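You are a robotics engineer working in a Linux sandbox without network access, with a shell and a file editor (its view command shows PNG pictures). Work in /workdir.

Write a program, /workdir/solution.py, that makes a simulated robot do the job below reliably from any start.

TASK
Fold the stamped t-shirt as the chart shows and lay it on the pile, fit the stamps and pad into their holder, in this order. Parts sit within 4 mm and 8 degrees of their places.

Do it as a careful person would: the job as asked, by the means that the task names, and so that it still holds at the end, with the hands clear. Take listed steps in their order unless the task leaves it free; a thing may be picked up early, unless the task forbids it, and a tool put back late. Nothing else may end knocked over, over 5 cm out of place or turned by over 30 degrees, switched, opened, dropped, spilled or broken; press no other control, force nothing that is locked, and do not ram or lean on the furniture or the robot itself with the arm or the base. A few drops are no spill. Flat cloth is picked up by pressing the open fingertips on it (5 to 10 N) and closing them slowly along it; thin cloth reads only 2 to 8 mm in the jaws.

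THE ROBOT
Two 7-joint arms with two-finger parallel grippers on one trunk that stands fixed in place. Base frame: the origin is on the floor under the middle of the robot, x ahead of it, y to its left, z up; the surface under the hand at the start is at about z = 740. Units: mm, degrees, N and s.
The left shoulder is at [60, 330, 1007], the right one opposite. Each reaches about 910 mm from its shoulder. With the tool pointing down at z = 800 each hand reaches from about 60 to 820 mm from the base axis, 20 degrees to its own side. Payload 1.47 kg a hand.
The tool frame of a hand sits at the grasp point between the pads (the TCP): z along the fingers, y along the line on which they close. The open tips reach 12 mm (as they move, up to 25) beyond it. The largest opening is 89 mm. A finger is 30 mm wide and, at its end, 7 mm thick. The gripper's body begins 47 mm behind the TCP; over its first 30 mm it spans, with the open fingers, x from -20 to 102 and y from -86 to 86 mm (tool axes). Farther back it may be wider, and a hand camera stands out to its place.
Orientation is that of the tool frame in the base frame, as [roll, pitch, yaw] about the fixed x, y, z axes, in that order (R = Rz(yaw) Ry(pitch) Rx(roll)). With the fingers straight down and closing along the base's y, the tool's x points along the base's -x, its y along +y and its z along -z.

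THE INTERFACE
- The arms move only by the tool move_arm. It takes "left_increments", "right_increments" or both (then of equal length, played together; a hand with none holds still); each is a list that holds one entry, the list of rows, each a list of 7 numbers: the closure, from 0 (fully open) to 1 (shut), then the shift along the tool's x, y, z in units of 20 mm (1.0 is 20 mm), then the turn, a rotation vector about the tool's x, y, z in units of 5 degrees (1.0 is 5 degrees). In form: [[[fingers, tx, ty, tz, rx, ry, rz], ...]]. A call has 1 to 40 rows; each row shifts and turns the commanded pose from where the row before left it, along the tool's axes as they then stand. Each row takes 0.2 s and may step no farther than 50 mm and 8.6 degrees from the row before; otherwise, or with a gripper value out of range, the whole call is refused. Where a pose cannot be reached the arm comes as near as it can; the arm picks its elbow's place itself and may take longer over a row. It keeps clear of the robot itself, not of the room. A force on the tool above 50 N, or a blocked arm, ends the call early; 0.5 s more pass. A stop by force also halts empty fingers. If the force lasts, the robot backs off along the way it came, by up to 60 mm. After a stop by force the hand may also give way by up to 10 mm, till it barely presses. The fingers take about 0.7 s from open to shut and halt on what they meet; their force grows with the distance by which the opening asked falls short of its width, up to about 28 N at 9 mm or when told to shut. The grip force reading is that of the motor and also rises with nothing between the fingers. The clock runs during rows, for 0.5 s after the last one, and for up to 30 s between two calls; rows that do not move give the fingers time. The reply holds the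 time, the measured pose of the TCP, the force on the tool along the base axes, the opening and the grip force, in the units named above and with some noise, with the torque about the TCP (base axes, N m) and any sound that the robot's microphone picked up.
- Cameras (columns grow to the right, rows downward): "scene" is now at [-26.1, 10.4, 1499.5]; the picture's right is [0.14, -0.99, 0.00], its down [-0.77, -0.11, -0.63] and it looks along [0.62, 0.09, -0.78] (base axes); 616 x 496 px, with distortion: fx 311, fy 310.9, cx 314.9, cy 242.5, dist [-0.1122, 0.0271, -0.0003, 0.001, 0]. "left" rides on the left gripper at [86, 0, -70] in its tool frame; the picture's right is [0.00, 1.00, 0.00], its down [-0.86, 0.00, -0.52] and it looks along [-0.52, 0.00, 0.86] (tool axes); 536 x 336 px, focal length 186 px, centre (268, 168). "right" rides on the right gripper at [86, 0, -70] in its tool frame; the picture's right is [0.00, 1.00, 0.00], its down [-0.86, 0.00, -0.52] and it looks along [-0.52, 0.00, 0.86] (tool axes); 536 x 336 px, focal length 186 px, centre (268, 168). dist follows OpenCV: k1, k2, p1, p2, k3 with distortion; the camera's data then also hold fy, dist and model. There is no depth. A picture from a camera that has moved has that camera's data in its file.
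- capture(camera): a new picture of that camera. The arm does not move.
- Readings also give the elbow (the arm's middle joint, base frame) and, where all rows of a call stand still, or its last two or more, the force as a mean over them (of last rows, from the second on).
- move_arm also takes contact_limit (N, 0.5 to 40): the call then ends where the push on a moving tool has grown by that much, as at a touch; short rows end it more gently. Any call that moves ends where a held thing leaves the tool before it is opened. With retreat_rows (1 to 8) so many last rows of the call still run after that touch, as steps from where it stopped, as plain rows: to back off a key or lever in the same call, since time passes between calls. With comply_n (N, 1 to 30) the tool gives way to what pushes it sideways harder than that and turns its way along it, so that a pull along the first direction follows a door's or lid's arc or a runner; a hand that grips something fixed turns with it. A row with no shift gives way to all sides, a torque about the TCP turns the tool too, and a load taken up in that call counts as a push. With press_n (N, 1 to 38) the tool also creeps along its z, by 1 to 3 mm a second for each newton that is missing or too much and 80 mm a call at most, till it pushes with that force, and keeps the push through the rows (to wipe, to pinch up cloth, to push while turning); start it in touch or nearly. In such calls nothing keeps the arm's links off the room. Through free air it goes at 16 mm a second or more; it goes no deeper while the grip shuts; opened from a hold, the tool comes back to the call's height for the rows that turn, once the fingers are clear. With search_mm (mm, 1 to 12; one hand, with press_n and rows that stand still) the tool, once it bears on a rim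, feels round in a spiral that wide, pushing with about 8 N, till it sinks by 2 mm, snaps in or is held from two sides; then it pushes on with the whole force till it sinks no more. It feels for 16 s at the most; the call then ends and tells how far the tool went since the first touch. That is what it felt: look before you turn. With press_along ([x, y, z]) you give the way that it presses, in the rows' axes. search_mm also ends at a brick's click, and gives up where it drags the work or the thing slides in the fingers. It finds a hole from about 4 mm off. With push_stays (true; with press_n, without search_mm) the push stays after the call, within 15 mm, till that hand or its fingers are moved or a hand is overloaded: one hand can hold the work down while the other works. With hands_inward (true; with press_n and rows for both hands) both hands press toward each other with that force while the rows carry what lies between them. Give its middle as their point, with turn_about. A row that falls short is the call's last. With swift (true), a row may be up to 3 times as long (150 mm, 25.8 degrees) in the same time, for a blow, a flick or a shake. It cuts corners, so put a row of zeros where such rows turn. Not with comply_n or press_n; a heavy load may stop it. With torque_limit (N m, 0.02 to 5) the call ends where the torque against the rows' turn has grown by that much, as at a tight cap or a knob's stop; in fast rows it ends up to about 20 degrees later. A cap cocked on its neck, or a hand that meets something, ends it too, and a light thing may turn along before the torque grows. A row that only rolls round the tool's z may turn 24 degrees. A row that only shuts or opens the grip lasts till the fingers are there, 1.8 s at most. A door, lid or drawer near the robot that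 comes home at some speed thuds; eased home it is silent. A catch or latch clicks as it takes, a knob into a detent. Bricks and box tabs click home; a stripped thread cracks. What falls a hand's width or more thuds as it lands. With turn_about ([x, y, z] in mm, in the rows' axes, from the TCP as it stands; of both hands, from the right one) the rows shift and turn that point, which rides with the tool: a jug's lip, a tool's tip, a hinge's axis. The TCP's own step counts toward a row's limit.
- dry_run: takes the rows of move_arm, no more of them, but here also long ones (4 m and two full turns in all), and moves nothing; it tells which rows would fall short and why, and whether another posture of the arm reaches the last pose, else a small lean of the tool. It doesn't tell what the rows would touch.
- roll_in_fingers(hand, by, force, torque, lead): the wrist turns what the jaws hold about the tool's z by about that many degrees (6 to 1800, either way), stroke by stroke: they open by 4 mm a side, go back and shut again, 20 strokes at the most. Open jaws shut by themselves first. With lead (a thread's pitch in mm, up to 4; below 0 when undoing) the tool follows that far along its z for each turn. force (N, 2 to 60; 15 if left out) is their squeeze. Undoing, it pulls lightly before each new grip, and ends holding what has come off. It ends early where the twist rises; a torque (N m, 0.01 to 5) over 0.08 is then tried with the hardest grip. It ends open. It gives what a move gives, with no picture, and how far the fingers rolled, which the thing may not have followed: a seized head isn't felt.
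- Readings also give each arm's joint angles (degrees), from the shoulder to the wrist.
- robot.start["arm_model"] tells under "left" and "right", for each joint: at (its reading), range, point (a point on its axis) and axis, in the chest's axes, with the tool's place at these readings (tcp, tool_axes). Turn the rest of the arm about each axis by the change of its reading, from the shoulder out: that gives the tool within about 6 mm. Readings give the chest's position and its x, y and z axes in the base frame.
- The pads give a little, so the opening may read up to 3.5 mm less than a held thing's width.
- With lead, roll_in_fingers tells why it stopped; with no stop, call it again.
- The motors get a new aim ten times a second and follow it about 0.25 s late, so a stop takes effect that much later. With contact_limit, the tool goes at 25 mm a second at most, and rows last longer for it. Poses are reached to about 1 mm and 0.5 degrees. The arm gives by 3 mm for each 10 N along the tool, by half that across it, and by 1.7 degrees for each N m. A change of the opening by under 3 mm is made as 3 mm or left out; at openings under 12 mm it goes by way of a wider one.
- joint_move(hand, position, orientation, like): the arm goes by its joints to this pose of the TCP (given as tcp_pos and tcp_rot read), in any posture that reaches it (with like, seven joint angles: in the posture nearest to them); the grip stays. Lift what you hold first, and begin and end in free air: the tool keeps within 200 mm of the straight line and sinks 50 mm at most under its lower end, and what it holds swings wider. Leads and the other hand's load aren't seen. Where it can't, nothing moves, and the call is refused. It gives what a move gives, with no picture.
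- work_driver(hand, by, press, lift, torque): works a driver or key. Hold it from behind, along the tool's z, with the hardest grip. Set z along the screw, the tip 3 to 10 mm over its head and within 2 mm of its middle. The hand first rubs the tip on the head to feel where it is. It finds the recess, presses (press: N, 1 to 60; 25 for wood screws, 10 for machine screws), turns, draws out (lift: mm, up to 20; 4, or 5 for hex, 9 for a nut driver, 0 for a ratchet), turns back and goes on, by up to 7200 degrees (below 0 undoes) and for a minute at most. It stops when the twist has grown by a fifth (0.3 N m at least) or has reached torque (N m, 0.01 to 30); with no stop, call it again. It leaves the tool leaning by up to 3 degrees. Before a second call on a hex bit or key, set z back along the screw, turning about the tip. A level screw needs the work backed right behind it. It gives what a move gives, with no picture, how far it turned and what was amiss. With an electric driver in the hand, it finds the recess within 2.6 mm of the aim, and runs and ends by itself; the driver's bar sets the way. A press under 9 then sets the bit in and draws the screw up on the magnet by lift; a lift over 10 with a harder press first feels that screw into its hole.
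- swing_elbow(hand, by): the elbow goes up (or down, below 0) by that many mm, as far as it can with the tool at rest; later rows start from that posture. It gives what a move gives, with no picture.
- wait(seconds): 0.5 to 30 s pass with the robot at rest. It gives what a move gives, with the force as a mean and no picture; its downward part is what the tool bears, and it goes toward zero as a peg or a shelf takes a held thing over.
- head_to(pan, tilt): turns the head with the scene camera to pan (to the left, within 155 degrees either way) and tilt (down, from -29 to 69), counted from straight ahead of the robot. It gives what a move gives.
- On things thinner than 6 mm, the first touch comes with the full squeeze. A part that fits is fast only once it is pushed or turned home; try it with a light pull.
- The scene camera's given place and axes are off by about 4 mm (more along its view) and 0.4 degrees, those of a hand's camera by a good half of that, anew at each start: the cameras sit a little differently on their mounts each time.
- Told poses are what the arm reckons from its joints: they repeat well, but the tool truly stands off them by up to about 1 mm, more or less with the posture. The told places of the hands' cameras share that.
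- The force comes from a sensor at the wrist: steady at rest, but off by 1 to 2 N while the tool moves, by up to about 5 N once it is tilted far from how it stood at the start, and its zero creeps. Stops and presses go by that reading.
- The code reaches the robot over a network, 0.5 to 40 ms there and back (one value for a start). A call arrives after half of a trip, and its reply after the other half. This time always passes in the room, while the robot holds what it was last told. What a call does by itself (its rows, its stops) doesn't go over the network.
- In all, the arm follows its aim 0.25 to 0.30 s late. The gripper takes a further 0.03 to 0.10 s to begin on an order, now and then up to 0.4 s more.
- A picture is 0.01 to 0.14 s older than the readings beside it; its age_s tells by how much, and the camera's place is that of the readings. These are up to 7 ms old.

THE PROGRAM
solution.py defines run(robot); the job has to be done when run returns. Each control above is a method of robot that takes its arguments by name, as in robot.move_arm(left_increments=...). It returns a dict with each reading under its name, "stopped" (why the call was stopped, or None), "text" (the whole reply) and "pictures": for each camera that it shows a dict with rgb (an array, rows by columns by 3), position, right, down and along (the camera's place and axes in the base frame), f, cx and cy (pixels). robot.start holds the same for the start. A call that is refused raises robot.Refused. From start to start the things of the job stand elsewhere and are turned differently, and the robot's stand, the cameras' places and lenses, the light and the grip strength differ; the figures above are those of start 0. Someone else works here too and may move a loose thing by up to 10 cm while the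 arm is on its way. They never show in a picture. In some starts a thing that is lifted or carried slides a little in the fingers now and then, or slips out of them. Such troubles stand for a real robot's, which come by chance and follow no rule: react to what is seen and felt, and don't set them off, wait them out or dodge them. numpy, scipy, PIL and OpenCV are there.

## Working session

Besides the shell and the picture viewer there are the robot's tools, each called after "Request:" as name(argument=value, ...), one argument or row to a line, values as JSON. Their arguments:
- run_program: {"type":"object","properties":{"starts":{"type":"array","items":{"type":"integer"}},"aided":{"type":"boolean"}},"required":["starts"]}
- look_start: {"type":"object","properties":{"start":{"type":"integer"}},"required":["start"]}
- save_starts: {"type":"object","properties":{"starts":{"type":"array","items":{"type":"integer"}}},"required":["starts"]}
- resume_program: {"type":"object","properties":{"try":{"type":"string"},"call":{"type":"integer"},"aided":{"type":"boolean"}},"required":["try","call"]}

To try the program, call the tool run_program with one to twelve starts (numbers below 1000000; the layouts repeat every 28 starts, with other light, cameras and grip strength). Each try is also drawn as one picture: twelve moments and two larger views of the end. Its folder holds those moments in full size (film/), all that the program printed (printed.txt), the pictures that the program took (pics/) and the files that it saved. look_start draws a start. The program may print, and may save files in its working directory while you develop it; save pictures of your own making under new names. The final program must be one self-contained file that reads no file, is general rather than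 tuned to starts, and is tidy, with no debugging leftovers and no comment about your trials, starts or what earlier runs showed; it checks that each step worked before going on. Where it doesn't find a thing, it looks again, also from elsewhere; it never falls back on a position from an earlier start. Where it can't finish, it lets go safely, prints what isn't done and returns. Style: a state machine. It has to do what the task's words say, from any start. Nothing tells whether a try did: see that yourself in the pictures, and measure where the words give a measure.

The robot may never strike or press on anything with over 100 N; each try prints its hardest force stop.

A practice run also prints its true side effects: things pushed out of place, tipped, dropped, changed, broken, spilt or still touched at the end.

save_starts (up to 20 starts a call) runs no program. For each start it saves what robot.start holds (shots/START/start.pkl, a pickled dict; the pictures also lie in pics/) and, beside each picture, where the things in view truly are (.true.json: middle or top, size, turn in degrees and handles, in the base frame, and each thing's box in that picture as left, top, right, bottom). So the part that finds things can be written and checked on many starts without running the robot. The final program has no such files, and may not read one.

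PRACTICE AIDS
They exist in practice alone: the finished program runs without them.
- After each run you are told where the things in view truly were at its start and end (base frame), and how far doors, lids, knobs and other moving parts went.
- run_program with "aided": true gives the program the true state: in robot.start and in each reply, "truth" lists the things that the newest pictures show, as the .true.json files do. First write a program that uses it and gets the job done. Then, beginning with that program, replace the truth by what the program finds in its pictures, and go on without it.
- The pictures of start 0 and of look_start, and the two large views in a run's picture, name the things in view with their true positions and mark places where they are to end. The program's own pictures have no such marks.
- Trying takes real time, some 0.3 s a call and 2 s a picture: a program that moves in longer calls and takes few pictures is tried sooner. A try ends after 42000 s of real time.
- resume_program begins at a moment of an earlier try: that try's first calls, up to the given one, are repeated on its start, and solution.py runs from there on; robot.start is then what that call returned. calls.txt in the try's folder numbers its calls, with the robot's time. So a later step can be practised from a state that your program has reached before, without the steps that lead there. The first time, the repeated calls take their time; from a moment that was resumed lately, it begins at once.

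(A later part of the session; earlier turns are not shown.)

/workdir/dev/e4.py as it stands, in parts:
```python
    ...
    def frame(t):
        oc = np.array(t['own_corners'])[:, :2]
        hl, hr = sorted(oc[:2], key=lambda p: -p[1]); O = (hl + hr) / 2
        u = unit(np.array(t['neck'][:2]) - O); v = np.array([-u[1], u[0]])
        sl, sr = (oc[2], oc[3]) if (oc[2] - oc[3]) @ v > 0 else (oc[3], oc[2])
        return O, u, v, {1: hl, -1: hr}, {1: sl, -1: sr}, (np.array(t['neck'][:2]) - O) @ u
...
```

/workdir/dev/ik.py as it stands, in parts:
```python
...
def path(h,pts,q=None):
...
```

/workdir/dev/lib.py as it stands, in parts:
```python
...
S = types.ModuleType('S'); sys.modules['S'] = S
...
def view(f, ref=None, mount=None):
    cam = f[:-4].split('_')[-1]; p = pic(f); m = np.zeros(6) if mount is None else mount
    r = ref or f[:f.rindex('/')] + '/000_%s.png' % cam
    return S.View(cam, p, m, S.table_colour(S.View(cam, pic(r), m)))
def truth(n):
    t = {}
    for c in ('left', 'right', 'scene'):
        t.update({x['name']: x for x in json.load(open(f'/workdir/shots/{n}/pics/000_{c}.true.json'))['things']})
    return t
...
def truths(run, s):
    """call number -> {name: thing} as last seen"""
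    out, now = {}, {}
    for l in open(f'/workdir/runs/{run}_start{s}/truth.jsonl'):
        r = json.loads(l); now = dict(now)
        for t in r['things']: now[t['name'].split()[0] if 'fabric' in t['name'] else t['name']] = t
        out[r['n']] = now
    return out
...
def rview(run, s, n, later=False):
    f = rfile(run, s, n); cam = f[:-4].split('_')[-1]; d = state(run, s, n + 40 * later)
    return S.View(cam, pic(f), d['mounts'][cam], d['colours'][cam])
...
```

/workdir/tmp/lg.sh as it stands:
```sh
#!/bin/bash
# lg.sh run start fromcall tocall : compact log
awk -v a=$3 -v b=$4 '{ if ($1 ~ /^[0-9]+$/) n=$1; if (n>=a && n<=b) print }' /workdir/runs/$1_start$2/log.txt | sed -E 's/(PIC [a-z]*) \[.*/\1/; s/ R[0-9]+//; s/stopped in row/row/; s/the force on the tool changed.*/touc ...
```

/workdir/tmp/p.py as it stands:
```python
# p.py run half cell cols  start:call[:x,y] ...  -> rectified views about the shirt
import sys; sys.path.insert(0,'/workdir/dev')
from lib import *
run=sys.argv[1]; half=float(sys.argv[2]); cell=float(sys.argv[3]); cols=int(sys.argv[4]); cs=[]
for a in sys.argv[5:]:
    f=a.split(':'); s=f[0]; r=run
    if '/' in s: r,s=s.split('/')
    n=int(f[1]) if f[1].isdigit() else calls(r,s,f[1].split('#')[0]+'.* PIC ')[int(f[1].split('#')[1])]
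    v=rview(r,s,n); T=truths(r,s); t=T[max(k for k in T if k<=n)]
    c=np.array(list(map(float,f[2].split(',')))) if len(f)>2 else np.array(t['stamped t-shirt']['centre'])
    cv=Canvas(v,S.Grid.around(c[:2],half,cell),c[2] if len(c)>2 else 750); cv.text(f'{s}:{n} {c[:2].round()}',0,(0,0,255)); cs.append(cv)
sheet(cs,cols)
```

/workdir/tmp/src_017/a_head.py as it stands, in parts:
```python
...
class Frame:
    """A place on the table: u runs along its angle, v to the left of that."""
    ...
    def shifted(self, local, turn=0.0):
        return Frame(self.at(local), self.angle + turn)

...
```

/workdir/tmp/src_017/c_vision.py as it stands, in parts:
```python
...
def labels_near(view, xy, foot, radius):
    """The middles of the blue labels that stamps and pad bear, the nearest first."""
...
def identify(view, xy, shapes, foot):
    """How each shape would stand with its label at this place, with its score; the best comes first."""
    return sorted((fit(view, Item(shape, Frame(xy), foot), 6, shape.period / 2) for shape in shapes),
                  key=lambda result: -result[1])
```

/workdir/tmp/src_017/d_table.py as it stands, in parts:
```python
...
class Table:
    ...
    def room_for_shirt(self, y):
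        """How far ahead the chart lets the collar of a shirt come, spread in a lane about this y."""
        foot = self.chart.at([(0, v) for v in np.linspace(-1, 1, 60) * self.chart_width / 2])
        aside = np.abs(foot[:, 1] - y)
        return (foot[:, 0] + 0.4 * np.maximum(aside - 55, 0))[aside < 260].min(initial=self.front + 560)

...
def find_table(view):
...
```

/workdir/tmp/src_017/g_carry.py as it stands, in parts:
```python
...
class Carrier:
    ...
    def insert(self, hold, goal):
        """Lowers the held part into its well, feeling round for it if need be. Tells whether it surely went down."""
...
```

```bash
cd /workdir && sed -n '356,384p' runs/017_start391/log.txt | cut -c1-170; cat tmp/raw.py; cat dev/lib.py | head -70
```

```text
  .. plan ('oblong(435.4,327.5,65.1)', 'oblong(730.7,-53.8,121.6)', 'left', 90.0, -24)
268 travel<rest<approach<carry 15 t523 R5586 r[169, -731, 903] j[-14, -2, 93] o88.8 F[0, 0, 0] 
269 travel<approach<carry<bring 13 t527 R5595 l[467, 397, 814] j[37, 9, -137] o68.0 F[0, -1, 0] 
270 sight<approach<carry<bring PIC left [[752, -755, 789], [773, -826, 787], [728, -785, 803], [760, -801, 794]] neck [814, -802, 775] top 814.0
!! TROUBLE the oblong stamp is not where it was
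271 let_go 3 t529 R5600 l[467, 397, 872] j[38, 12, -138] o68.0 F[0, -1, 0] r[170, -731, 903] j[-14, -2, 93] o88.8 F[0, 0, 0] 
272 let_go 3 t530 R5603 l[466, 396, 872] j[38, 13, -138] o60.1 F[0, -1, 0] r[170, -731, 903] j[-14, -2, 93] o60.1 F[0, 0, 0] 
== FIT call 272 t 530
273 travel<close_view<labels_about<likely_spots 5 t532 R5607 l[435, 340, 966] j[45, 20, -109] o88.8 F[0, -1, 1] 
274 close_view<labels_about<likely_spots<find_parts PIC left [[752, -755, 789], [773, -826, 787], [728, -785, 803], [760, -801, 794]] neck [814, -802, 775] top 814.0
275 travel<close_view<find_parts<find_lost 4 t534 R5611 l[429, 401, 860] j[50, 14, -107] o88.8 F[1, 0, 0] 
276 close_view<find_parts<find_lost<fit PIC left [[752, -755, 789], [773, -826, 787], [728, -785, 803], [760, -801, 794]] neck [814, -802, 775] top 814.0
  .. name_part oblong(433.8,358.3,63.9)
277 travel<rest<close_view<sight_holder 9 t536 R5618 l[168, 730, 905] j[16, 2, -98] o88.8 F[0, -1, 0] 
278 travel<close_view<sight_holder<check_wells 15 t540 R5626 r[692, -48, 924] j[24, -19, 99] o88.8 F[0, 1, 0] 
279 close_view<sight_holder<check_wells<fit PIC right [[752, -755, 789], [773, -826, 787], [728, -785, 803], [760, -801, 794]] neck [814, -802, 775] top 814.0
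  .. plan ('ink(500.0,408.7,24.5)', 'ink(678.1,-20.1,301.5)', 'left', 270.0, -8)
280 travel<rest<approach<carry 15 t544 R5636 r[169, -731, 901] j[-14, -2, 93] o88.8 F[0, 0, 0] 
281 travel<approach<carry<bring 9 t546 R5642 l[450, 385, 826] j[75, 22, 2] o88.8 F[1, 0, 0] 
282 sight<approach<carry<bring PIC left [[752, -755, 789], [773, -826, 787], [728, -785, 803], [760, -801, 794]] neck [814, -802, 775] top 814.0
!! TROUBLE the ink pad is not where it was
283 let_go 3 t548 R5647 l[449, 386, 874] j[61, 28, -3] o88.8 F[1, 0, 0] r[170, -732, 902] j[-14, -1, 93] o88.8 F[0, 0, 0] 
284 let_go 3 t550 R5650 l[449, 385, 874] j[62, 28, -3] o60.1 F[1, 0, 0] r[170, -732, 902] j[-14, -1, 93] o60.1 F[0, 0, 0] 
== FIT call 284 t 550
285 travel<close_view<labels_about<likely_spots 4 t551 R5653 l[488, 404, 966] j[64, 16, 4] o88.8 F[0, 0, 0] 
286 close_view<labels_about<likely_spots<find_parts PIC left [[752, -755, 789], [773, -826, 787], [728, -785, 803], [760, -801, 794]] neck [814, -802, 775] top 814.0
287 travel<close_view<find_parts<find_lost 4 t552 R5658 l[465, 390, 861] j[75, 11, 10] o88.8 F[1, 0, 1] 
288 close_view<find_parts<find_lost<fit PIC left [[752, -755, 789], [773, -826, 787], [728, -785, 803], [760, -801, 794]] neck [814, -802, 775] top 814.0
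  .. name_part ink(500.0,409.0,24.4)
# raw.py run start cols scale crop(x0,y0,x1,y1|-) pattern : raw pictures of calls that match
import sys; sys.path.insert(0,'/workdir/dev')
from lib import *
run,s,cols,k,crop=sys.argv[1:6]; ims=[]
for pat in sys.argv[6:]:
  for n in (calls(run,s,pat) if not pat.isdigit() else [int(pat)]):
    im=cv2.imread(rfile(run,s,n))
    if crop!='-': a=list(map(int,crop.split(','))); im=im[a[1]:a[3],a[0]:a[2]]
    im=cv2.resize(im,None,fx=float(k),fy=float(k),interpolation=cv2.INTER_CUBIC); im=np.uint8(np.clip(im*(235/np.percentile(im,99.5)),0,255)); cv2.putText(im,str(n),(3,14),0,0.5,(0,0,255),1); ims.append(im)
sheet(ims,int(cols))
"""Loads the sources as one module, plus helpers for offline checks."""
import glob, json, pickle, sys, types, time
import numpy as np, cv2
S = types.ModuleType('S'); sys.modules['S'] = S
exec(compile(''.join(open(f).read() for f in sorted(glob.glob('/workdir/src/[a-z]_*.py'))), 'src', 'exec'), S.__dict__)
def pic(f):
    p = json.load(open(f[:-4] + '.json')); p['rgb'] = cv2.imread(f)[:, :, ::-1].copy(); return p
def view(f, ref=None, mount=None):
    cam = f[:-4].split('_')[-1]; p = pic(f); m = np.zeros(6) if mount is None else mount
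    r = ref or f[:f.rindex('/')] + '/000_%s.png' % cam
    return S.View(cam, p, m, S.table_colour(S.View(cam, pic(r), m)))
def truth(n):
    t = {}
    for c in ('left', 'right', 'scene'):
        t.update({x['name']: x for x in json.load(open(f'/workdir/shots/{n}/pics/000_{c}.true.json'))['things']})
    return t
class Canvas:
    def __init__(s, v, grid, z=742, zoom=1):
        s.g, s.k = grid, zoom; rgb, seen = v.rectify(grid, z)
        s.im = np.clip(rgb * 230 / np.percentile(rgb[seen], 99.5) * (0.4 + 0.6 * seen[..., None]), 0, 255).astype(np.uint8)[::-1, ::-1, ::-1].copy()
        s.im = cv2.resize(s.im, None, fx=zoom, fy=zoom, interpolation=cv2.INTER_CUBIC)
    def px(s, xy):
        i = (np.array(s.g.shape) - 1 - s.g.index(np.asarray(xy, float)) + 0.5) * s.k - 0.5
        return np.int32(np.round(i[..., ::-1]))
    def poly(s, xy, col=(0, 0, 255), closed=True): cv2.polylines(s.im, [s.px(xy)], closed, col, 1)
    def dot(s, xy, col=(0, 0, 255), r=3): cv2.circle(s.im, tuple(map(int, s.px(xy))), r, col, -1)
    def mask(s, m, col=(255, 0, 255)):
        m = cv2.resize(np.uint8(m[::-1, ::-1]), s.im.shape[1::-1], interpolation=cv2.INTER_NEAREST)
        cv2.drawContours(s.im, cv2.findContours(m, cv2.RETR_LIST, cv2.CHAIN_APPROX_NONE)[0], -1, col, 1)
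    def text(s, t, row=0, col=(255, 255, 255)): cv2.putText(s.im, str(t), (3, 12 + 13 * row), 0, 0.42, col, 1)
def sheet(cs, cols, out='/workdir/tmp/a.png'):
    ims = [getattr(c, 'im', c) for c in cs]; H = max(i.shape[0] for i in ims); W = max(i.shape[1] for i in ims)
    o = np.zeros((-(-len(ims) // cols) * H, cols * W, 3), np.uint8)
    for k, i in enumerate(ims): o[k // cols * H:k // cols * H + i.shape[0], k % cols * W:k % cols * W + i.shape[1]] = i
    cv2.imwrite(out, o)
import re, os
def log(run, s):
    return open(f'/workdir/runs/{run}_start{s}/log.txt').read().split('\n')
def truths(run, s):
    """call number -> {name: thing} as last seen"""
    out, now = {}, {}
    for l in open(f'/workdir/runs/{run}_start{s}/truth.jsonl'):
        r = json.loads(l); now = dict(now)
        for t in r['things']: now[t['name'].split()[0] if 'fabric' in t['name'] else t['name']] = t
        out[r['n']] = now
    return out
def state(run, s, n):
    ks = sorted(int(re.findall(r'state_(\d+)', f)[0]) for f in glob.glob(f'/workdir/runs/{run}_start{s}/state_*.pkl'))
    k = max(k for k in ks if k <= n); return pickle.load(open(f'/workdir/runs/{run}_start{s}/state_{k}.pkl', 'rb'))[1]
def rview(run, s, n, later=False):
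    f = rfile(run, s, n); cam = f[:-4].split('_')[-1]; d = state(run, s, n + 40 * later)
    return S.View(cam, pic(f), d['mounts'][cam], d['colours'][cam])
def calls(run, s, pattern):
    return [int(l.split()[0]) for l in log(run, s) if re.search(pattern, l) and l[0].isdigit()]
KEY = {'square stamp': 'square', 'round stamp': 'round', 'hexagon stamp': 'hexagon', 'oblong stamp': 'oblong', 'ink pad': 'fabric', 'holder': 'stamp holder'}
def rfile(run, s, n):
    P = sorted((p for p in glob.glob(f'/workdir/runs/{run}_start{s}/pics/*.png') if '/000_' not in p), key=lambda p: int(p.split('/')[-1].split('_')[0]))
    C = calls(run, s, ' PIC '); return P[C.index(n) + len(P) - len(C)]
def titem(shape, t):
    x = t.get(KEY[shape.name])
    return x and S.Item(shape, S.Frame(np.array(x['centre'][:2]), x['yaw']), x['centre'][2] - shape.height / 2 + (0.5 if shape is S.HOLDER else 0))
```

```bash
cd /workdir && python3 tmp/raw.py 017 391 2 1.0 - 270 276 282 288 && python3 - <<'E'
import sys; sys.path.insert(0,'/workdir/dev')
from lib import *
T=truths('017',391)
for n,xy in ((270,(435,327.5)),(282,(500,408.7))):
    v=rview('017',391,n); print(n,S.labels_near(v,np.array(xy),740,40))
    for l in S.labels_near(v,np.array(xy),740,40)[:1]:
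        print([(i.shape.name,i.frame.origin.round(1),round(i.frame.angle),round(s,2)) for i,s in S.identify(v,l,S.PARTS,740)])
for n in sorted(T):
    if 'oblong' in T[n]:
        c=np.round(T[n]['oblong']['centre']).tolist()
        if c!=globals().get('last'): print(n,c); last=c
E
```

```text
270 [array([434. , 357.5])]
[('oblong stamp', array([433.8, 357.1]), 64, np.float64(0.53)), ('square stamp', array([430.1, 364.1]), -27, np.float64(0.31)), ('hexagon stamp', array([426.8, 365.7]), -6, np.float64(0.29)), ('round stamp', array([430. , 364.7]), -1, np.float64(0.28)), ('ink pad', array([442.2, 363.8]), 64, np.float64(0.19))]
282 [array([500. , 409.7])]
[('ink pad', array([500.2, 408.6]), 25, np.float64(0.29)), ('oblong stamp', array([506.8, 416.5]), 25, np.float64(0.23)), ('hexagon stamp', array([506.8, 403.3]), 24, np.float64(0.21)), ('round stamp', array([506.8, 403.5]), -26, np.float64(0.2)), ('square stamp', array([506.5, 406.6]), 25, np.float64(0.2))]
0 [491.0, 31.0, 754.0]
63 [435.0, 328.0, 764.0]
64 [436.0, 328.0, 764.0]
65 [436.0, 327.0, 754.0]
253 [435.0, 358.0, 754.0]
331 [434.0, 358.0, 754.0]
332 [574.0, 248.0, 762.0]
333 [681.0, 63.0, 780.0]
334 [701.0, -7.0, 781.0]
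336 [732.0, -53.0, 801.0]
337 [732.0, -53.0, 787.0]
338 [732.0, -54.0, 762.0]
339 [731.0, -54.0, 762.0]
```

View /workdir/tmp/a.png

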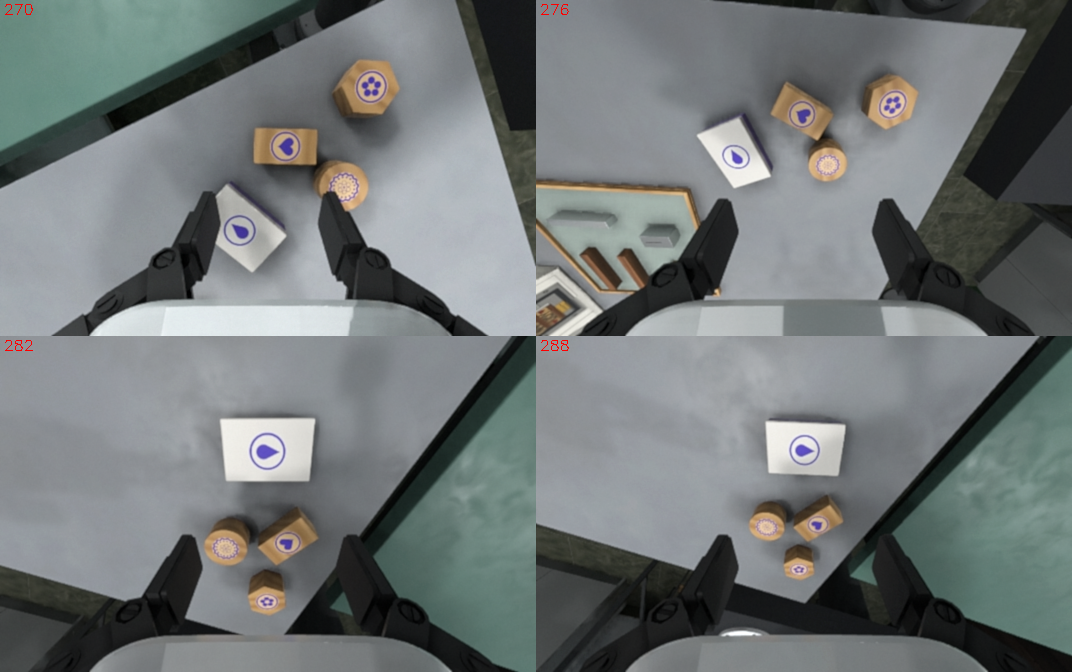

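```bash
cd /workdir && grep -n "TROUBLE\|^== FIT\|name_part\|sight \|plan\|lower \|feel_seat " runs/017_start373/log.txt | grep -v "PIC\|travel" | cut -c1-170 | awk -F: '$1>300' | head -75
```

```text
324:  .. name_part None
341:  .. plan ('ink(490.1,430.7,17.2)', 'ink(757.0,131.2,4.4)', 'left', 270.0, -8)
344:  .. sight ink(490.3,429.5,17.2)
353:  .. lower 9.1
357:  .. lower 9.1
361:  .. lower -0.0
364:== FIT call 278 t 499
388:  .. name_part None
402:  .. plan ('round(532.2,247.1,-7.5)', 'round(642.4,152.0,4.5)', 'left', 0.0, 0)
405:  .. sight round(531.3,248.0,-7.5)
414:  .. lower 0.1
417:== FIT call 326 t 561
453:  .. plan ('hexagon(389.6,263.5,-20.8)', 'hexagon(647.3,92.3,304.5)', 'left', 240.0, 0)
456:  .. sight hexagon(388.8,262.6,-20.4)
465:  .. lower 3.9
469:  .. lower 3.8
473:  .. lower 3.9
477:  .. lower 3.7
481:  .. lower 3.7
485:  .. lower 3.5
489:  .. lower 3.4
493:  .. lower 3.3
497:  .. lower 3.6
501:  .. lower 3.4
505:  .. lower 3.4
509:  .. lower 3.3
513:  .. lower 3.2
516:  .. lower 3.1
521:  .. sight hexagon(647.8,91.4,304.7)
522:== FIT call 413 t 663
548:  .. name_part None
563:  .. plan ('square(357.3,343.4,-45.6)', 'square(702.0,157.1,274.6)', 'left', 0.0, 0)
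566:  .. sight square(356.0,343.8,-45.3)
575:  .. lower 0.3
578:== FIT call 464 t 734
603:  .. name_part None
620:  .. feel_seat ('hexagon stamp', True, np.float64(748.3))
621:== FIT call 504 t 789
645:  .. name_part None
659:== FIT call 540 t 836
697:== FIT call 577 t 886
732:== FIT call 611 t 931
767:== FIT call 645 t 976
803:== FIT call 680 t 1022
838:== FIT call 714 t 1068
862:  .. name_part None
876:== FIT call 750 t 1116
912:== FIT call 785 t 1162
```

```bash
cd /workdir && tmp/lg.sh 017 373 216 246 150; python3 - <<'E'
import sys; sys.path.insert(0,'/workdir/dev')
from lib import *
T=truths('017',373); last=None
for n in sorted(T):
    if 'oblong' in T[n]:
        c=np.round(T[n]['oblong']['centre']).tolist()
        if c!=last: print(n,c,{k:v for k,v in T[n]['oblong'].items() if k not in('centre','name','box')}); last=c
E
```

```text
216 close_view<labels_about PIC left
217 travel<rest 14 t422 l[169, 729, 905] j[28, 4, -73] o88.9 F[0, 0, 0] 
218 rest<overview joint_move t424 l[169, 729, 905] j[-1, 0, -70] o88.9 F[-1, 0, 0] 
219 look_toward<overview head_to t425 
220 look_toward<overview PIC scene
221 travel<close_view 8 t427 l[458, 432, 860] j[25, 1, -77] o88.9 F[0, 0, 0] 
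222 close_view<find_parts PIC left
223 travel<close_view 4 t429 l[476, 502, 861] j[20, -2, -79] o88.9 F[-1, 0, 0] 
224 close_view<find_parts PIC left
225 travel<close_view 5 t430 l[306, 560, 860] j[11, 4, -91] o88.9 F[-1, 0, 0] 
226 close_view<find_parts PIC left
227 travel<close_view 11 t433 l[707, 141, 966] j[31, -24, -80] o88.9 F[0, -1, 0] 
228 close_view<labels_about PIC left
229 travel<close_view 9 t436 l[394, 423, 966] j[21, 10, -101] o88.9 F[-1, 0, 0] 
230 close_view<labels_about PIC left
231 travel<close_view 5 t438 l[565, 424, 967] j[28, -5, -88] o88.9 F[0, 0, 0] 
232 close_view<labels_about PIC left
233 travel<close_view 5 t440 l[727, 422, 966] j[24, -18, -84] o88.9 F[0, 0, 0] 
234 close_view<labels_about PIC left
235 travel<close_view 6 t442 l[524, 443, 858] j[27, -6, -90] o88.9 F[0, 0, 0] 
236 close_view<find_parts PIC left
237 travel<close_view 7 t445 l[405, 152, 965] j[43, 16, -105] o88.9 F[0, 0, 0] 
238 close_view<labels_about PIC left
239 travel<close_view 5 t447 l[572, 151, 966] j[46, -15, -81] o88.4 F[0, 0, 0] 
240 close_view<labels_about PIC left
241 travel<close_view 5 t448 l[719, 156, 965] j[35, -27, -81] o88.4 F[-1, 0, 0] 
242 close_view<labels_about PIC left
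243 travel<close_view 4 t450 l[733, 204, 861] j[33, -27, -82] o88.9 F[0, 0, 0] 
244 close_view<find_parts PIC left
  .. name_part None
245 travel<rest 14 t454 l[170, 730, 904] j[7, 1, -94] o88.9 F[0, 0, 0] 
246 travel<close_view 11 t457 r[390, -118, 968] j[44, 16, 78] o88.9 F[0, 0, -1] 
0 [466.0, 297.0, 754.0] {'size': [28.0, 50.0, 28.0], 'yaw': 171.0, 'tilt': 0, 'foot_top_z': [740.0, 768.0]}
211 [709.0, 156.0, 772.0] {'size': [28.0, 50.0, 28.0], 'yaw': 172.0, 'tilt': 56, 'foot_top_z': [746.0, 797.0]}
266 [721.0, 73.0, 771.0] {'size': [28.0, 50.0, 28.0], 'yaw': -113.0, 'tilt': 90, 'foot_top_z': [757.0, 785.0]}
275 [721.0, 72.0, 771.0] {'size': [28.0, 50.0, 28.0], 'yaw': -114.0, 'tilt': 90, 'foot_top_z': [757.0, 785.0]}
277 [719.0, 71.0, 771.0] {'size': [28.0, 50.0, 28.0], 'yaw': -97.0, 'tilt': 90, 'foot_top_z': [757.0, 785.0]}
371 [720.0, 71.0, 771.0] {'size': [28.0, 50.0, 28.0], 'yaw': -105.0, 'tilt': 90, 'foot_top_z': [757.0, 785.0]}
374 [721.0, 71.0, 771.0] {'size': [28.0, 50.0, 28.0], 'yaw': -102.0, 'tilt': 90, 'foot_top_z': [757.0, 785.0]}
376 [720.0, 71.0, 771.0] {'size': [28.0, 50.0, 28.0], 'yaw': -99.0, 'tilt': 90, 'foot_top_z': [757.0, 785.0]}
379 [720.0, 72.0, 771.0] {'size': [28.0, 50.0, 28.0], 'yaw': -99.0, 'tilt': 90, 'foot_top_z': [757.0, 785.0]}
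382 [721.0, 72.0, 771.0] {'size': [28.0, 50.0, 28.0], 'yaw': -98.0, 'tilt': 90, 'foot_top_z': [757.0, 785.0]}
383 [722.0, 72.0, 771.0] {'size': [28.0, 50.0, 28.0], 'yaw': -100.0, 'tilt': 90, 'foot_top_z': [757.0, 785.0]}
385 [720.0, 71.0, 771.0] {'size': [28.0, 50.0, 28.0], 'yaw': -97.0, 'tilt': 90, 'foot_top_z': [757.0, 785.0]}
388 [719.0, 71.0, 771.0] {'size': [28.0, 50.0, 28.0], 'yaw': -100.0, 'tilt': 90, 'foot_top_z': [757.0, 785.0]}
389 [719.0, 72.0, 771.0] {'size': [28.0, 50.0, 28.0], 'yaw': -105.0, 'tilt': 90, 'foot_top_z': [757.0, 785.0]}
391 [721.0, 73.0, 771.0] {'size': [28.0, 50.0, 28.0], 'yaw': -98.0, 'tilt': 90, 'foot_top_z': [757.0, 785.0]}
392 [722.0, 73.0, 771.0] {'size': [28.0, 50.0, 28.0], 'yaw': -104.0, 'tilt': 90, 'foot_top_z': [757.0, 785.0]}
394 [723.0, 72.0, 771.0] {'size': [28.0, 50.0, 28.0], 'yaw': -98.0, 'tilt': 90, 'foot_top_z': [757.0, 785.0]}
397 [722.0, 71.0, 771.0] {'size': [28.0, 50.0, 28.0], 'yaw': -96.0, 'tilt': 90, 'foot_top_z': [757.0, 785.0]}
398 [722.0, 70.0, 771.0] {'size': [28.0, 50.0, 28.0], 'yaw': -102.0, 'tilt': 90, 'foot_top_z': [757.0, 785.0]}
400 [719.0, 71.0, 771.0] {'size': [28.0, 50.0, 28.0], 'yaw': -102.0, 'tilt': 90, 'foot_top_z': [757.0, 785.0]}
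401 [718.0, 71.0, 771.0] {'size': [28.0, 50.0, 28.0], 'yaw': -102.0, 'tilt': 90, 'foot_top_z': [757.0, 785.0]}
403 [719.0, 73.0, 771.0] {'size': [28.0, 50.0, 28.0], 'yaw': -100.0, 'tilt': 90, 'foot_top_z': [757.0, 785.0]}
404 [719.0, 74.0, 771.0] {'size': [28.0, 50.0, 28.0], 'yaw': -103.0, 'tilt': 90, 'foot_top_z': [757.0, 785.0]}
406 [723.0, 73.0, 771.0] {'size': [28.0, 50.0, 28.0], 'yaw': -99.0, 'tilt': 90, 'foot_top_z': [757.0, 785.0]}
407 [724.0, 73.0, 771.0] {'size': [28.0, 50.0, 28.0], 'yaw': -103.0, 'tilt': 90, 'foot_top_z': [757.0, 785.0]}
408 [722.0, 72.0, 771.0] {'size': [28.0, 50.0, 28.0], 'yaw': -104.0, 'tilt': 90, 'foot_top_z': [757.0, 785.0]}
```

```bash
cd /workdir && tmp/lg.sh 017 373 200 216 170; grep -h "slip\|left the tool\|not squarely" runs/01[347]_start*/log.txt | grep -v "^!!" | cut -c1-150 | head -30; for d in runs/01[347]_start*; do echo -n "$(basename $d):$(grep -c 'grip<carry.* o' $d/log.txt)/$(grep -c 'left the tool' $d/log.txt) "; done
```

```text
200 grip<carry 1 t397 l[701, 103, 769] j[37, -36, 39] o81.9 F[0, 0, 0] 
201 lift_off<carry 3 t398 l[701, 103, 804] j[37, -34, 39] o81.9 F[0, -1, 0] 
202 carry 3 t400 l[663, 99, 917] j[43, -30, 40] o88.9 F[-1, 0, 0] 
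203 sight<carry PIC left
  .. sight holder(700.4,127.9,4.2)
== RETURN_HOLDER call 203 t 400
== FIT call 203 t 400
204 travel<close_view 3 t403 l[679, 125, 925] j[41, -29, 40] o88.9 F[-1, 0, -1] 
205 close_view<sight_holder PIC left
  .. plan ('oblong(466.1,295.8,-9.3)', 'oblong(703.4,100.0,4.4)', 'left', 180.0, 0)
206 travel<approach 8 t405 l[472, 341, 835] j[85, -31, -78] o46.0 F[0, 0, 0] 
207 sight<approach PIC left
  .. sight oblong(466.0,296.6,-9.2)
208 carry 4 t407 l[467, 297, 797] j[72, -36, -68] o46.0 F[0, 0, 0] 
209 carry 1 t409 l[466, 297, 775] j[65, -40, -65] o46.0 F[-1, 0, 0] 
210 grip<carry 1 t410 l[466, 297, 775] j[65, -40, -65] o28.1 F[-1, 0, 0] 
211 carry 13 t414 l[700, 145, 826] j[46, -40, -51] o0.0 F[0, 0, 0] STOP row 13 (left hand): the held thing left the tool
!! TROUBLE row 13 (left hand): the held thing left the tool
212 let_go 1 t415 l[700, 145, 826] j[46, -40, -51] o16.1 F[0, 0, 0] 
213 let_go 3 t416 l[700, 145, 874] j[47, -38, -52] o16.1 F[-1, -1, -1] r[170, -674, 905] j[-1, 0, 89] o88.9 F[0, 0, 0] 
214 let_go 3 t417 l[700, 145, 874] j[47, -38, -52] o59.5 F[-1, -1, 0] r[170, -674, 905] j[-1, 0, 89] o60.1 F[0, 0, 0] 
== FIT call 214 t 417
215 travel<close_view 4 t419 l[699, 158, 967] j[47, -34, -56] o88.9 F[-1, -1, 0] 
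216 close_view<labels_about PIC left
74 slide_pile<fetch_pile 4 t95 R302 r[442, -898, 816] j7:-166 o88.8 F[0, 0, 0] STOP stopped in row 3 (right hand): the held thing left the tool; the c
127 pick_up<carry<bring<return_holder 3 t180 R620 r[515, 255, 827] j7:70 o0.0 F[0, 0, 0] STOP stopped in row 3 (right hand): the held thing left the t
90 slide_pile<fetch_pile 4 t122 R394 r[478, -968, 818] j7:130 o88.8 F[0, 0, 0] STOP stopped in row 3 (right hand): the held thing left the tool; the c
98 slide_pile<fetch_pile 4 t139 R465 r[491, -957, 820] j7:67 o88.8 F[0, 0, 0] STOP stopped in row 3 (right hand): the held thing left the tool; the co
120 slide_pile<return_pile 4 t189 R691 r[518, -949, 819] j7:-49 o88.8 F[0, 0, 0] STOP stopped in row 3 (right hand): the held thing left the tool; the
105 slide_pile<fetch_pile 4 t146 R464 r[380, -435, 824] j7:-157 o88.8 F[0, 0, 0] STOP stopped in row 3 (right hand): the held thing left the tool; the
67 carry<set_aside<clear 13 t98 R276 l[688, 497, 824] j7:133 o0.0 F[0, 0, 0] STOP stopped in row 13 (left hand): the held thing left the tool; the com
119 pick_up<carry<set_aside<clear 3 t160 R472 l[401, 229, 830] j7:58 o0.0 F[0, 0, 0] STOP stopped in row 3 (left hand): the held thing left the tool; 
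180 carry<bring<return_holder 17 t248 R798 l[622, 167, 829] j7:-112 o0.0 F[0, 0, 0] STOP stopped in row 12 (left hand): the held thing left the tool; 
63 carry<set_aside<clear 7 t99 R294 l[431, 316, 821] j[16, 2, 89] o0.0 F[0, 0, 0] STOP stopped in row 6 (left hand): the held thing left the tool; the
268 carry<bring<fit 10 t462 R4980 l[669, 352, 801] j[24, -19, -106] o0.0 F[0, 1, 0] STOP stopped in row 8 (left hand): the held thing left the tool; t
211 carry<bring<fit 13 t414 R4864 l[700, 145, 826] j[46, -40, -51] o0.0 F[0, 0, 0] STOP stopped in row 13 (left hand): the held thing left the tool; t
013_start59:10/0 013_start60:7/4 013_start63:8/6 013_start68:9/2 013_start70:2/2 013_start71:10/0 013_start76:13/4 013_start77:9/0 013_start80:5/0 013_start83:12/0 014_start336:24/0 014_start337:18/0 014_start338:9/2 014_start339:22/0 014_start341:16/0 014_start350:25/0 014_start354:20/0 014_start360:53/0 014_start362:23/0 017_start364:25/2 017_start367:22/0 017_start368:11/0 017_start371:25/0 017_start372:6/0 017_start373:19/2 017_start376:9/0 017_start379:20/0 017_start383:24/0 017_start385:6/0 017_start387:6/0 017_start391:22/0 
```

```bash
cd /workdir
cat tmp/t17.py; python3 tmp/t17.py 017 364 383 371 373 391; python3 - <<'E'
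import sys; sys.path.insert(0,'/workdir/dev')
from lib import *
T=truths('017',364); t=T[max(T)]
print(t['stamped t-shirt']); print([v for k,v in t.items() if 'fold' in k or 'pile' in k])
E
```

```text
# t17.py run starts: the true shirt in the hem's frame at each head picture of flatten / fold_sides, and in the pile's frame at the end
import sys; sys.path.insert(0,'/workdir/dev')
from lib import *
run=sys.argv[1]; r=lambda x: np.round(x).astype(int).tolist()
for s in sys.argv[2:]:
    T=truths(run,s); at=lambda n: T[max(k for k in T if k<=n)]
    for n in calls(run,s,'flatten PIC')+calls(run,s,'inspect.* PIC')[:1]+[max(T)]:
        t=at(n)['stamped t-shirt']; c=np.array(t['own_corners'])[:,:2]; 
        if n in calls(run,s,'flatten PIC'):
            a,b=sorted(c[:2],key=lambda p:-p[1]); f=S.Frame((a+b)/2,S.bearing(a-b)-90)
            print(s,n,'hem',r([*f.origin,f.angle,S.length(a-b)]),'neck',r(f.local(t['neck'][:2])),t['neck'][2],'sleeves',r(f.local(c[2:])),'top',t['top_z'])
        else:
            f=S.Frame(np.array(t['centre'][:2]),t.get('yaw',0))
            print(s,n,'  PILE',{k:v for k,v in t.items() if k not in('name','box','own_corners','outline')})
    if s==sys.argv[2]: print(at(max(T))['stamped t-shirt'].keys())
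364 120 hem [456, -44, 9, 311] neck [187, 6] 742.0 sleeves [[333, 219], [248, -197]] top 777.0
364 129 hem [365, 13, 0, 314] neck [384, 0] 742.0 sleeves [[320, 204], [291, -140]] top 774.0
364 178   PILE {'centre': [470.0, -205.0, 794.0], 'corners': [[363.0, -104.0, 780.0], [354.0, -285.0, 786.0], [570.0, -281.0, 799.0], [568.0, -114.0, 797.0]], 'top_z': 816.0, 'lies_open': 0.3, 'neck': [348.0, -201.0, 783.0]}
364 336   PILE {'centre': [525.0, -393.0, 794.0], 'corners': [[404.0, -450.0, 798.0], [596.0, -523.0, 780.0], [660.0, -352.0, 785.0], [453.0, -289.0, 800.0]], 'top_z': 816.0, 'lies_open': 0.3, 'neck': [640.0, -435.0, 782.0]}
dict_keys(['name', 'centre', 'corners', 'top_z', 'own_corners', 'lies_open', 'neck'])
383 127 hem [404, -23, 2, 310] neck [167, -11] 742.0 sleeves [[276, 215], [255, -192]] top 775.0
383 136 hem [350, -3, -1, 318] neck [360, 0] 747.0 sleeves [[341, 221], [324, -133]] top 794.0
383 145 hem [349, -2, 0, 314] neck [403, -2] 746.0 sleeves [[300, 187], [328, -184]] top 780.0
383 196   PILE {'centre': [470.0, -208.0, 796.0], 'corners': [[360.0, -293.0, 781.0], [570.0, -290.0, 793.0], [574.0, -134.0, 801.0], [367.0, -109.0, 780.0]], 'top_z': 815.0, 'lies_open': 0.28, 'neck': [358.0, -197.0, 770.0]}
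383 329   PILE {'centre': [498.0, -631.0, 795.0], 'corners': [[395.0, -555.0, 805.0], [396.0, -710.0, 797.0], [608.0, -722.0, 778.0], [601.0, -538.0, 779.0]], 'top_z': 815.0, 'lies_open': 0.28, 'neck': [610.0, -634.0, 767.0]}
371 152 hem [448, -220, 2, 307] neck [200, 17] 742.0 sleeves [[306, 240], [266, -183]] top 771.0
371 162 hem [374, -185, -1, 300] neck [369, 25] 742.0 sleeves [[350, 189], [327, -176]] top 777.0
371 209   PILE {'centre': [465.0, -391.0, 797.0], 'corners': [[360.0, -459.0, 790.0], [558.0, -484.0, 798.0], [578.0, -332.0, 796.0], [365.0, -286.0, 775.0]], 'top_z': 825.0, 'lies_open': 0.26, 'neck': [345.0, -369.0, 786.0]}
371 375   PILE {'centre': [518.0, -938.0, 797.0], 'corners': [[393.0, -966.0, 797.0], [586.0, -1066.0, 773.0], [636.0, -901.0, 789.0], [452.0, -823.0, 798.0]], 'top_z': 824.0, 'lies_open': 0.27, 'neck': [628.0, -991.0, 783.0]}
373 99 hem [424, -88, 6, 294] neck [195, -6] 742.0 sleeves [[311, 205], [258, -202]] top 775.0
373 108 hem [324, -59, -1, 312] neck [415, -8] 742.0 sleeves [[309, 191], [313, -178]] top 773.0
373 154   PILE {'centre': [444.0, -281.0, 795.0], 'corners': [[336.0, -196.0, 792.0], [339.0, -369.0, 785.0], [557.0, -352.0, 793.0], [535.0, -189.0, 797.0]], 'top_z': 814.0, 'lies_open': 0.28, 'neck': [325.0, -282.0, 780.0]}
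373 788   PILE {'centre': [521.0, -566.0, 795.0], 'corners': [[388.0, -554.0, 793.0], [484.0, -691.0, 797.0], [656.0, -591.0, 792.0], [574.0, -440.0, 784.0]], 'top_z': 815.0, 'lies_open': 0.28, 'neck': [627.0, -511.0, 780.0]}
391 142 hem [485, -50, -2, 302] neck [127, -22] 746.0 sleeves [[220, 216], [229, -195]] top 779.0
391 151 hem [364, -61, 2, 306] neck [401, 4] 747.0 sleeves [[309, 216], [339, -186]] top 775.0
391 200   PILE {'centre': [464.0, -267.0, 795.0], 'corners': [[349.0, -176.0, 779.0], [362.0, -372.0, 784.0], [566.0, -342.0, 793.0], [566.0, -178.0, 790.0]], 'top_z': 814.0, 'lies_open': 0.29, 'neck': [344.0, -266.0, 777.0]}
391 436   PILE {'centre': [695.0, -817.0, 795.0], 'corners': [[583.0, -756.0, 794.0], [608.0, -922.0, 792.0], [821.0, -893.0, 778.0], [782.0, -699.0, 784.0]], 'top_z': 814.0, 'lies_open': 0.29, 'neck': [814.0, -802.0, 775.0]}
{'name': 'stamped t-shirt', 'centre': [525.0, -393.0, 794.0], 'corners': [[404.0, -450.0, 798.0], [596.0, -523.0, 780.0], [660.0, -352.0, 785.0], [453.0, -289.0, 800.0]], 'top_z': 816.0, 'own_corners': [[616.0, -368.0, 786.0], [588.0, -459.0, 786.0], [557.0, -401.0, 800.0], [549.0, -344.0, 797.0]], 'lies_open': 0.3, 'neck': [640.0, -435.0, 782.0]}
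[{'name': 'folded t-shirt', 'centre': [527.0, -404.0, 771.0], 'size': [189.0, 229.0, 21.0], 'yaw': -112.0, 'tilt': 0, 'foot_top_z': [761.0, 782.0]}, {'name': 'folding chart', 'centre': [934.0, -119.0, 873.0], 'size': [420.0, 193.0, 265.0], 'yaw': -93.0, 'tilt': 0, 'foot_top_z': [740.0, 1005.0]}]
```

```bash
cd /workdir && python3 tmp/p.py 017 170 0.9 4 364:inspect#0 383:inspect#0 371:inspect#0 373:inspect#0 391:inspect#0 364:'look_closely<stack'#0 383:'look_closely<stack'#0 371:'look_closely<stack'#0 2>&1 | tail -3
```

```text
(no output)
```

View /workdir/tmp/a.png

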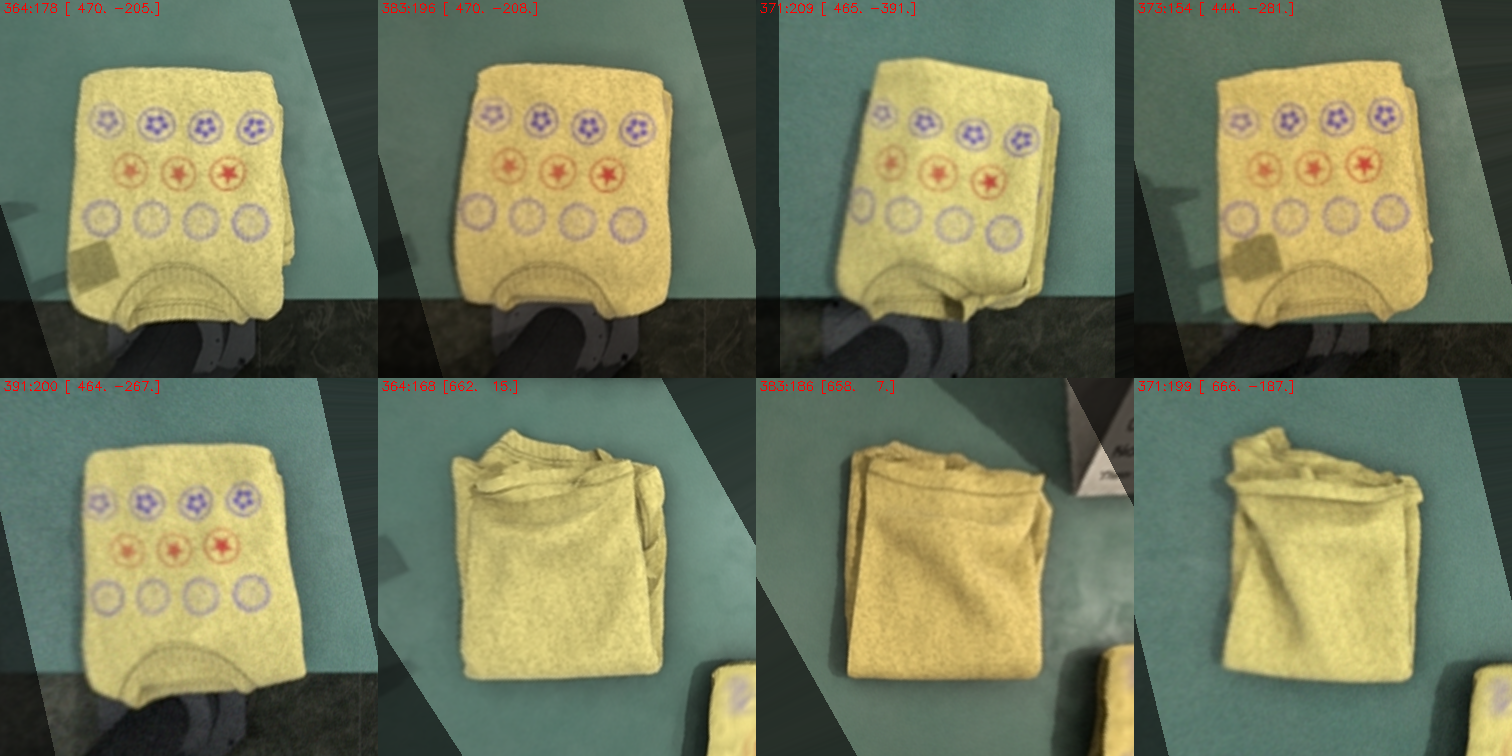

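```bash
cd /workdir && python3 - <<'E'
import sys; sys.path.insert(0,'/workdir/dev')
from lib import *
for n in range(28):
    v=view(f'/workdir/shots/{n}/pics/000_scene.png'); t=truth(n)
    T=S.find_table(v)
    ch=t.get('folding chart'); p=t.get('folded t-shirt'); h=t.get('stamp holder')
    if not T or not ch: print(n,'no table',ch and ch['centre']); continue
    f=S.Frame(np.array(ch['centre'][:2]),ch['yaw']+90).shifted((-96.5,0))
    T.chart=f; T.chart_width=420
    least=max(-60 if 280<T.front<375 else 0, (p['centre'][1]+120+285) if p else -999)
    lane=min(np.minimum(least+np.arange(0,70,10),T.left-235),key=lambda l:l+4*max(T.front+430-T.room_for_shirt(l),0))
    print(n,'front',round(T.front),'left',round(T.left),'chart',f.origin.round(),round(f.angle),'lane',round(lane),'room',round(T.room_for_shirt(lane)-T.front),[round(T.room_for_shirt(lane+d)-T.front) for d in (-100,-50,50,100,150)],'pile',p and p['centre'][:2],'holder',h and h['centre'][:2])
E
```

```text
0 no table None
1 front 252 left 516 chart [ 701. -272.] -2 lane 0 room 459 [453, 454, 479, 499, 519] pile [493.0, -465.0] holder [605.0, 97.0]
2 no table None
3 no table None
4 no table None
5 no table None
6 no table None
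7 no table None
8 no table None
9 no table None
10 no table None
11 no table None
12 no table None
13 front 348 left 400 chart [ 831. -316.] -2 lane -60 room 490 [486, 488, 506, 526, 546] pile [620.0, -644.0] holder [567.0, -50.0]
14 front 288 left 348 chart [ 745. -349.] -11 lane -60 room 508 [484, 493, 528, 548, 560] pile [494.0, -609.0] holder [695.0, 38.0]
15 no table None
16 front 248 left 492 chart [ 697. -199.] 2 lane 0 room 441 [443, 441, 441, 455, 475] pile None holder [651.0, 227.0]
17 no table None
18 front 300 left 560 chart [ 768. -104.] 6 lane -60 room 458 [468, 463, 453, 448, 446] pile None holder [682.0, 264.0]
19 no table None
20 front 200 left 540 chart [ 620. -266.] 2 lane 37 room 428 [412, 412, 448, 468, 488] pile [387.0, -398.0] holder [549.0, 150.0]
21 no table None
22 front 304 left 452 chart [ 752. -342.] -11 lane -60 room 497 [473, 483, 517, 537, 557] pile [513.0, -531.0] holder [717.0, 33.0]
23 no table None
24 no table None
25 no table None
26 no table None
27 no table None
```

```bash
cd /workdir && for s in 385 387; do grep -n "survey \|shove \|sight_pile \|TROUBLE\|meet" runs/017_start$s/log.txt | grep -v "travel\|PIC" | cut -c1-330 | head -16; done; grep -h "DRY" runs/*/log.txt | head -3; grep -rl "dry_run" runs/*/calls.txt | head
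```

```text
3:2 rest<overview<survey<survey joint_move t6 R14 l[171, 730, 904] j[-4, 0, -120] o88.8 F[0, 0, 0] 
4:3 rest<overview<survey<survey joint_move t8 R19 r[170, -629, 904] j[-2, -1, -119] o88.8 F[0, 0, 0] 
5:4 look_toward<overview<survey<survey head_to t10 R22 
33:  .. survey ([204, 556, 430, 50], 'holder(538.0,179.2,40.1)', 'pile(416.2,-533.2,-19.7)', ['square(348.9,185.3,6.8)', 'oblong(340.0,56.5,-22.8)', 'hexagon(389.5,361.0,4.1)', 'ink(515.9,425.5,-82.3)', 'round(280.4,409.4,4.0)'])
128:  .. ["left hand out of reach, approached as far as the arm can: row 3 (row 3: the arm would meet the robot's body; short by 3.0 mm and 0.0 degrees)"]
129:!! TROUBLE the left hand fell short
191:  .. sight_pile pile(415.2,-533.0,-20.1)
200:  .. sight_pile pile(440.4,-171.9,-184.9)
220:  .. sight_pile pile(440.4,-171.8,-544.7)
225:  .. shove ([('left', 270, 180, 12), ('right', 450, 180, 12)], '(440.4,-171.8,-544.7)', '(440.4,-171.8,-468.0)')
232:  .. sight_pile pile(442.3,-173.1,-468.4)
236:  .. shove ([('right', 180, 0, 12)], '(442.3,-173.1,-468.4)', '(426.6,-220.6,-468.4)')
240:  .. sight_pile pile(426.3,-219.6,-107.5)
245:  .. shove ([('left', 180, 180, 12), ('right', 360, 180, 12)], '(426.3,-219.6,-107.5)', '(426.3,-219.6,-40.1)')
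253:  .. sight_pile pile(423.9,-220.2,-399.5)
258:  .. shove ([('left', 90, 180, 12), ('right', 270, 0, 12)], '(423.9,-220.2,-399.5)', '(423.9,-220.2,-354.5)')
3:2 rest<overview<survey<survey joint_move t7 R15 l[170, 729, 904] j[-3, -1, -119] o88.8 F[0, 0, 0] 
4:3 rest<overview<survey<survey joint_move t9 R20 r[170, -629, 902] j[-2, -1, -120] o88.8 F[0, 0, 0] 
5:4 look_toward<overview<survey<survey head_to t10 R23 
35:  .. survey ([300, 548, 409, -60], 'holder(653.7,148.5,-83.8)', 'pile(590.8,-523.3,-9.2)', ['ink(560.2,333.1,10.5)', 'square(461.1,49.3,-43.2)', 'oblong(428.8,149.1,-65.1)', 'round(352.7,238.8,-28.4)', 'hexagon(498.9,460.3,-24.4)'])
162:  .. sight_pile pile(589.6,-524.7,-8.8)
171:  .. sight_pile pile(436.3,-281.1,-183.7)
191:  .. sight_pile pile(436.5,-280.8,-544.4)
196:  .. shove ([('left', 270, 180, 12), ('right', 450, 0, 12)], '(436.5,-280.8,-544.4)', '(436.5,-280.8,-468.0)')
203:  .. sight_pile pile(436.2,-278.7,-469.3)
208:  .. shove ([('left', 180, 180, 12), ('right', 360, 0, 12)], '(436.2,-278.7,-469.3)', '(436.2,-278.7,-378.0)')
215:  .. sight_pile pile(435.6,-277.0,-379.3)
220:  .. shove ([('right', 90, 0, 12)], '(435.6,-277.0,-19.3)', '(387.5,-493.3,-8.8)')
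224:  .. sight_pile pile(378.7,-493.7,-373.8)
226:  .. ["right hand out of reach, approached as far as the arm can: row 18 (row 18: the arm would meet the robot's body; short by 42.0 mm and 0.0 degrees)"]
227:!! TROUBLE the right hand fell short
233:  .. sight_pile pile(376.6,-495.4,-374.5)
```

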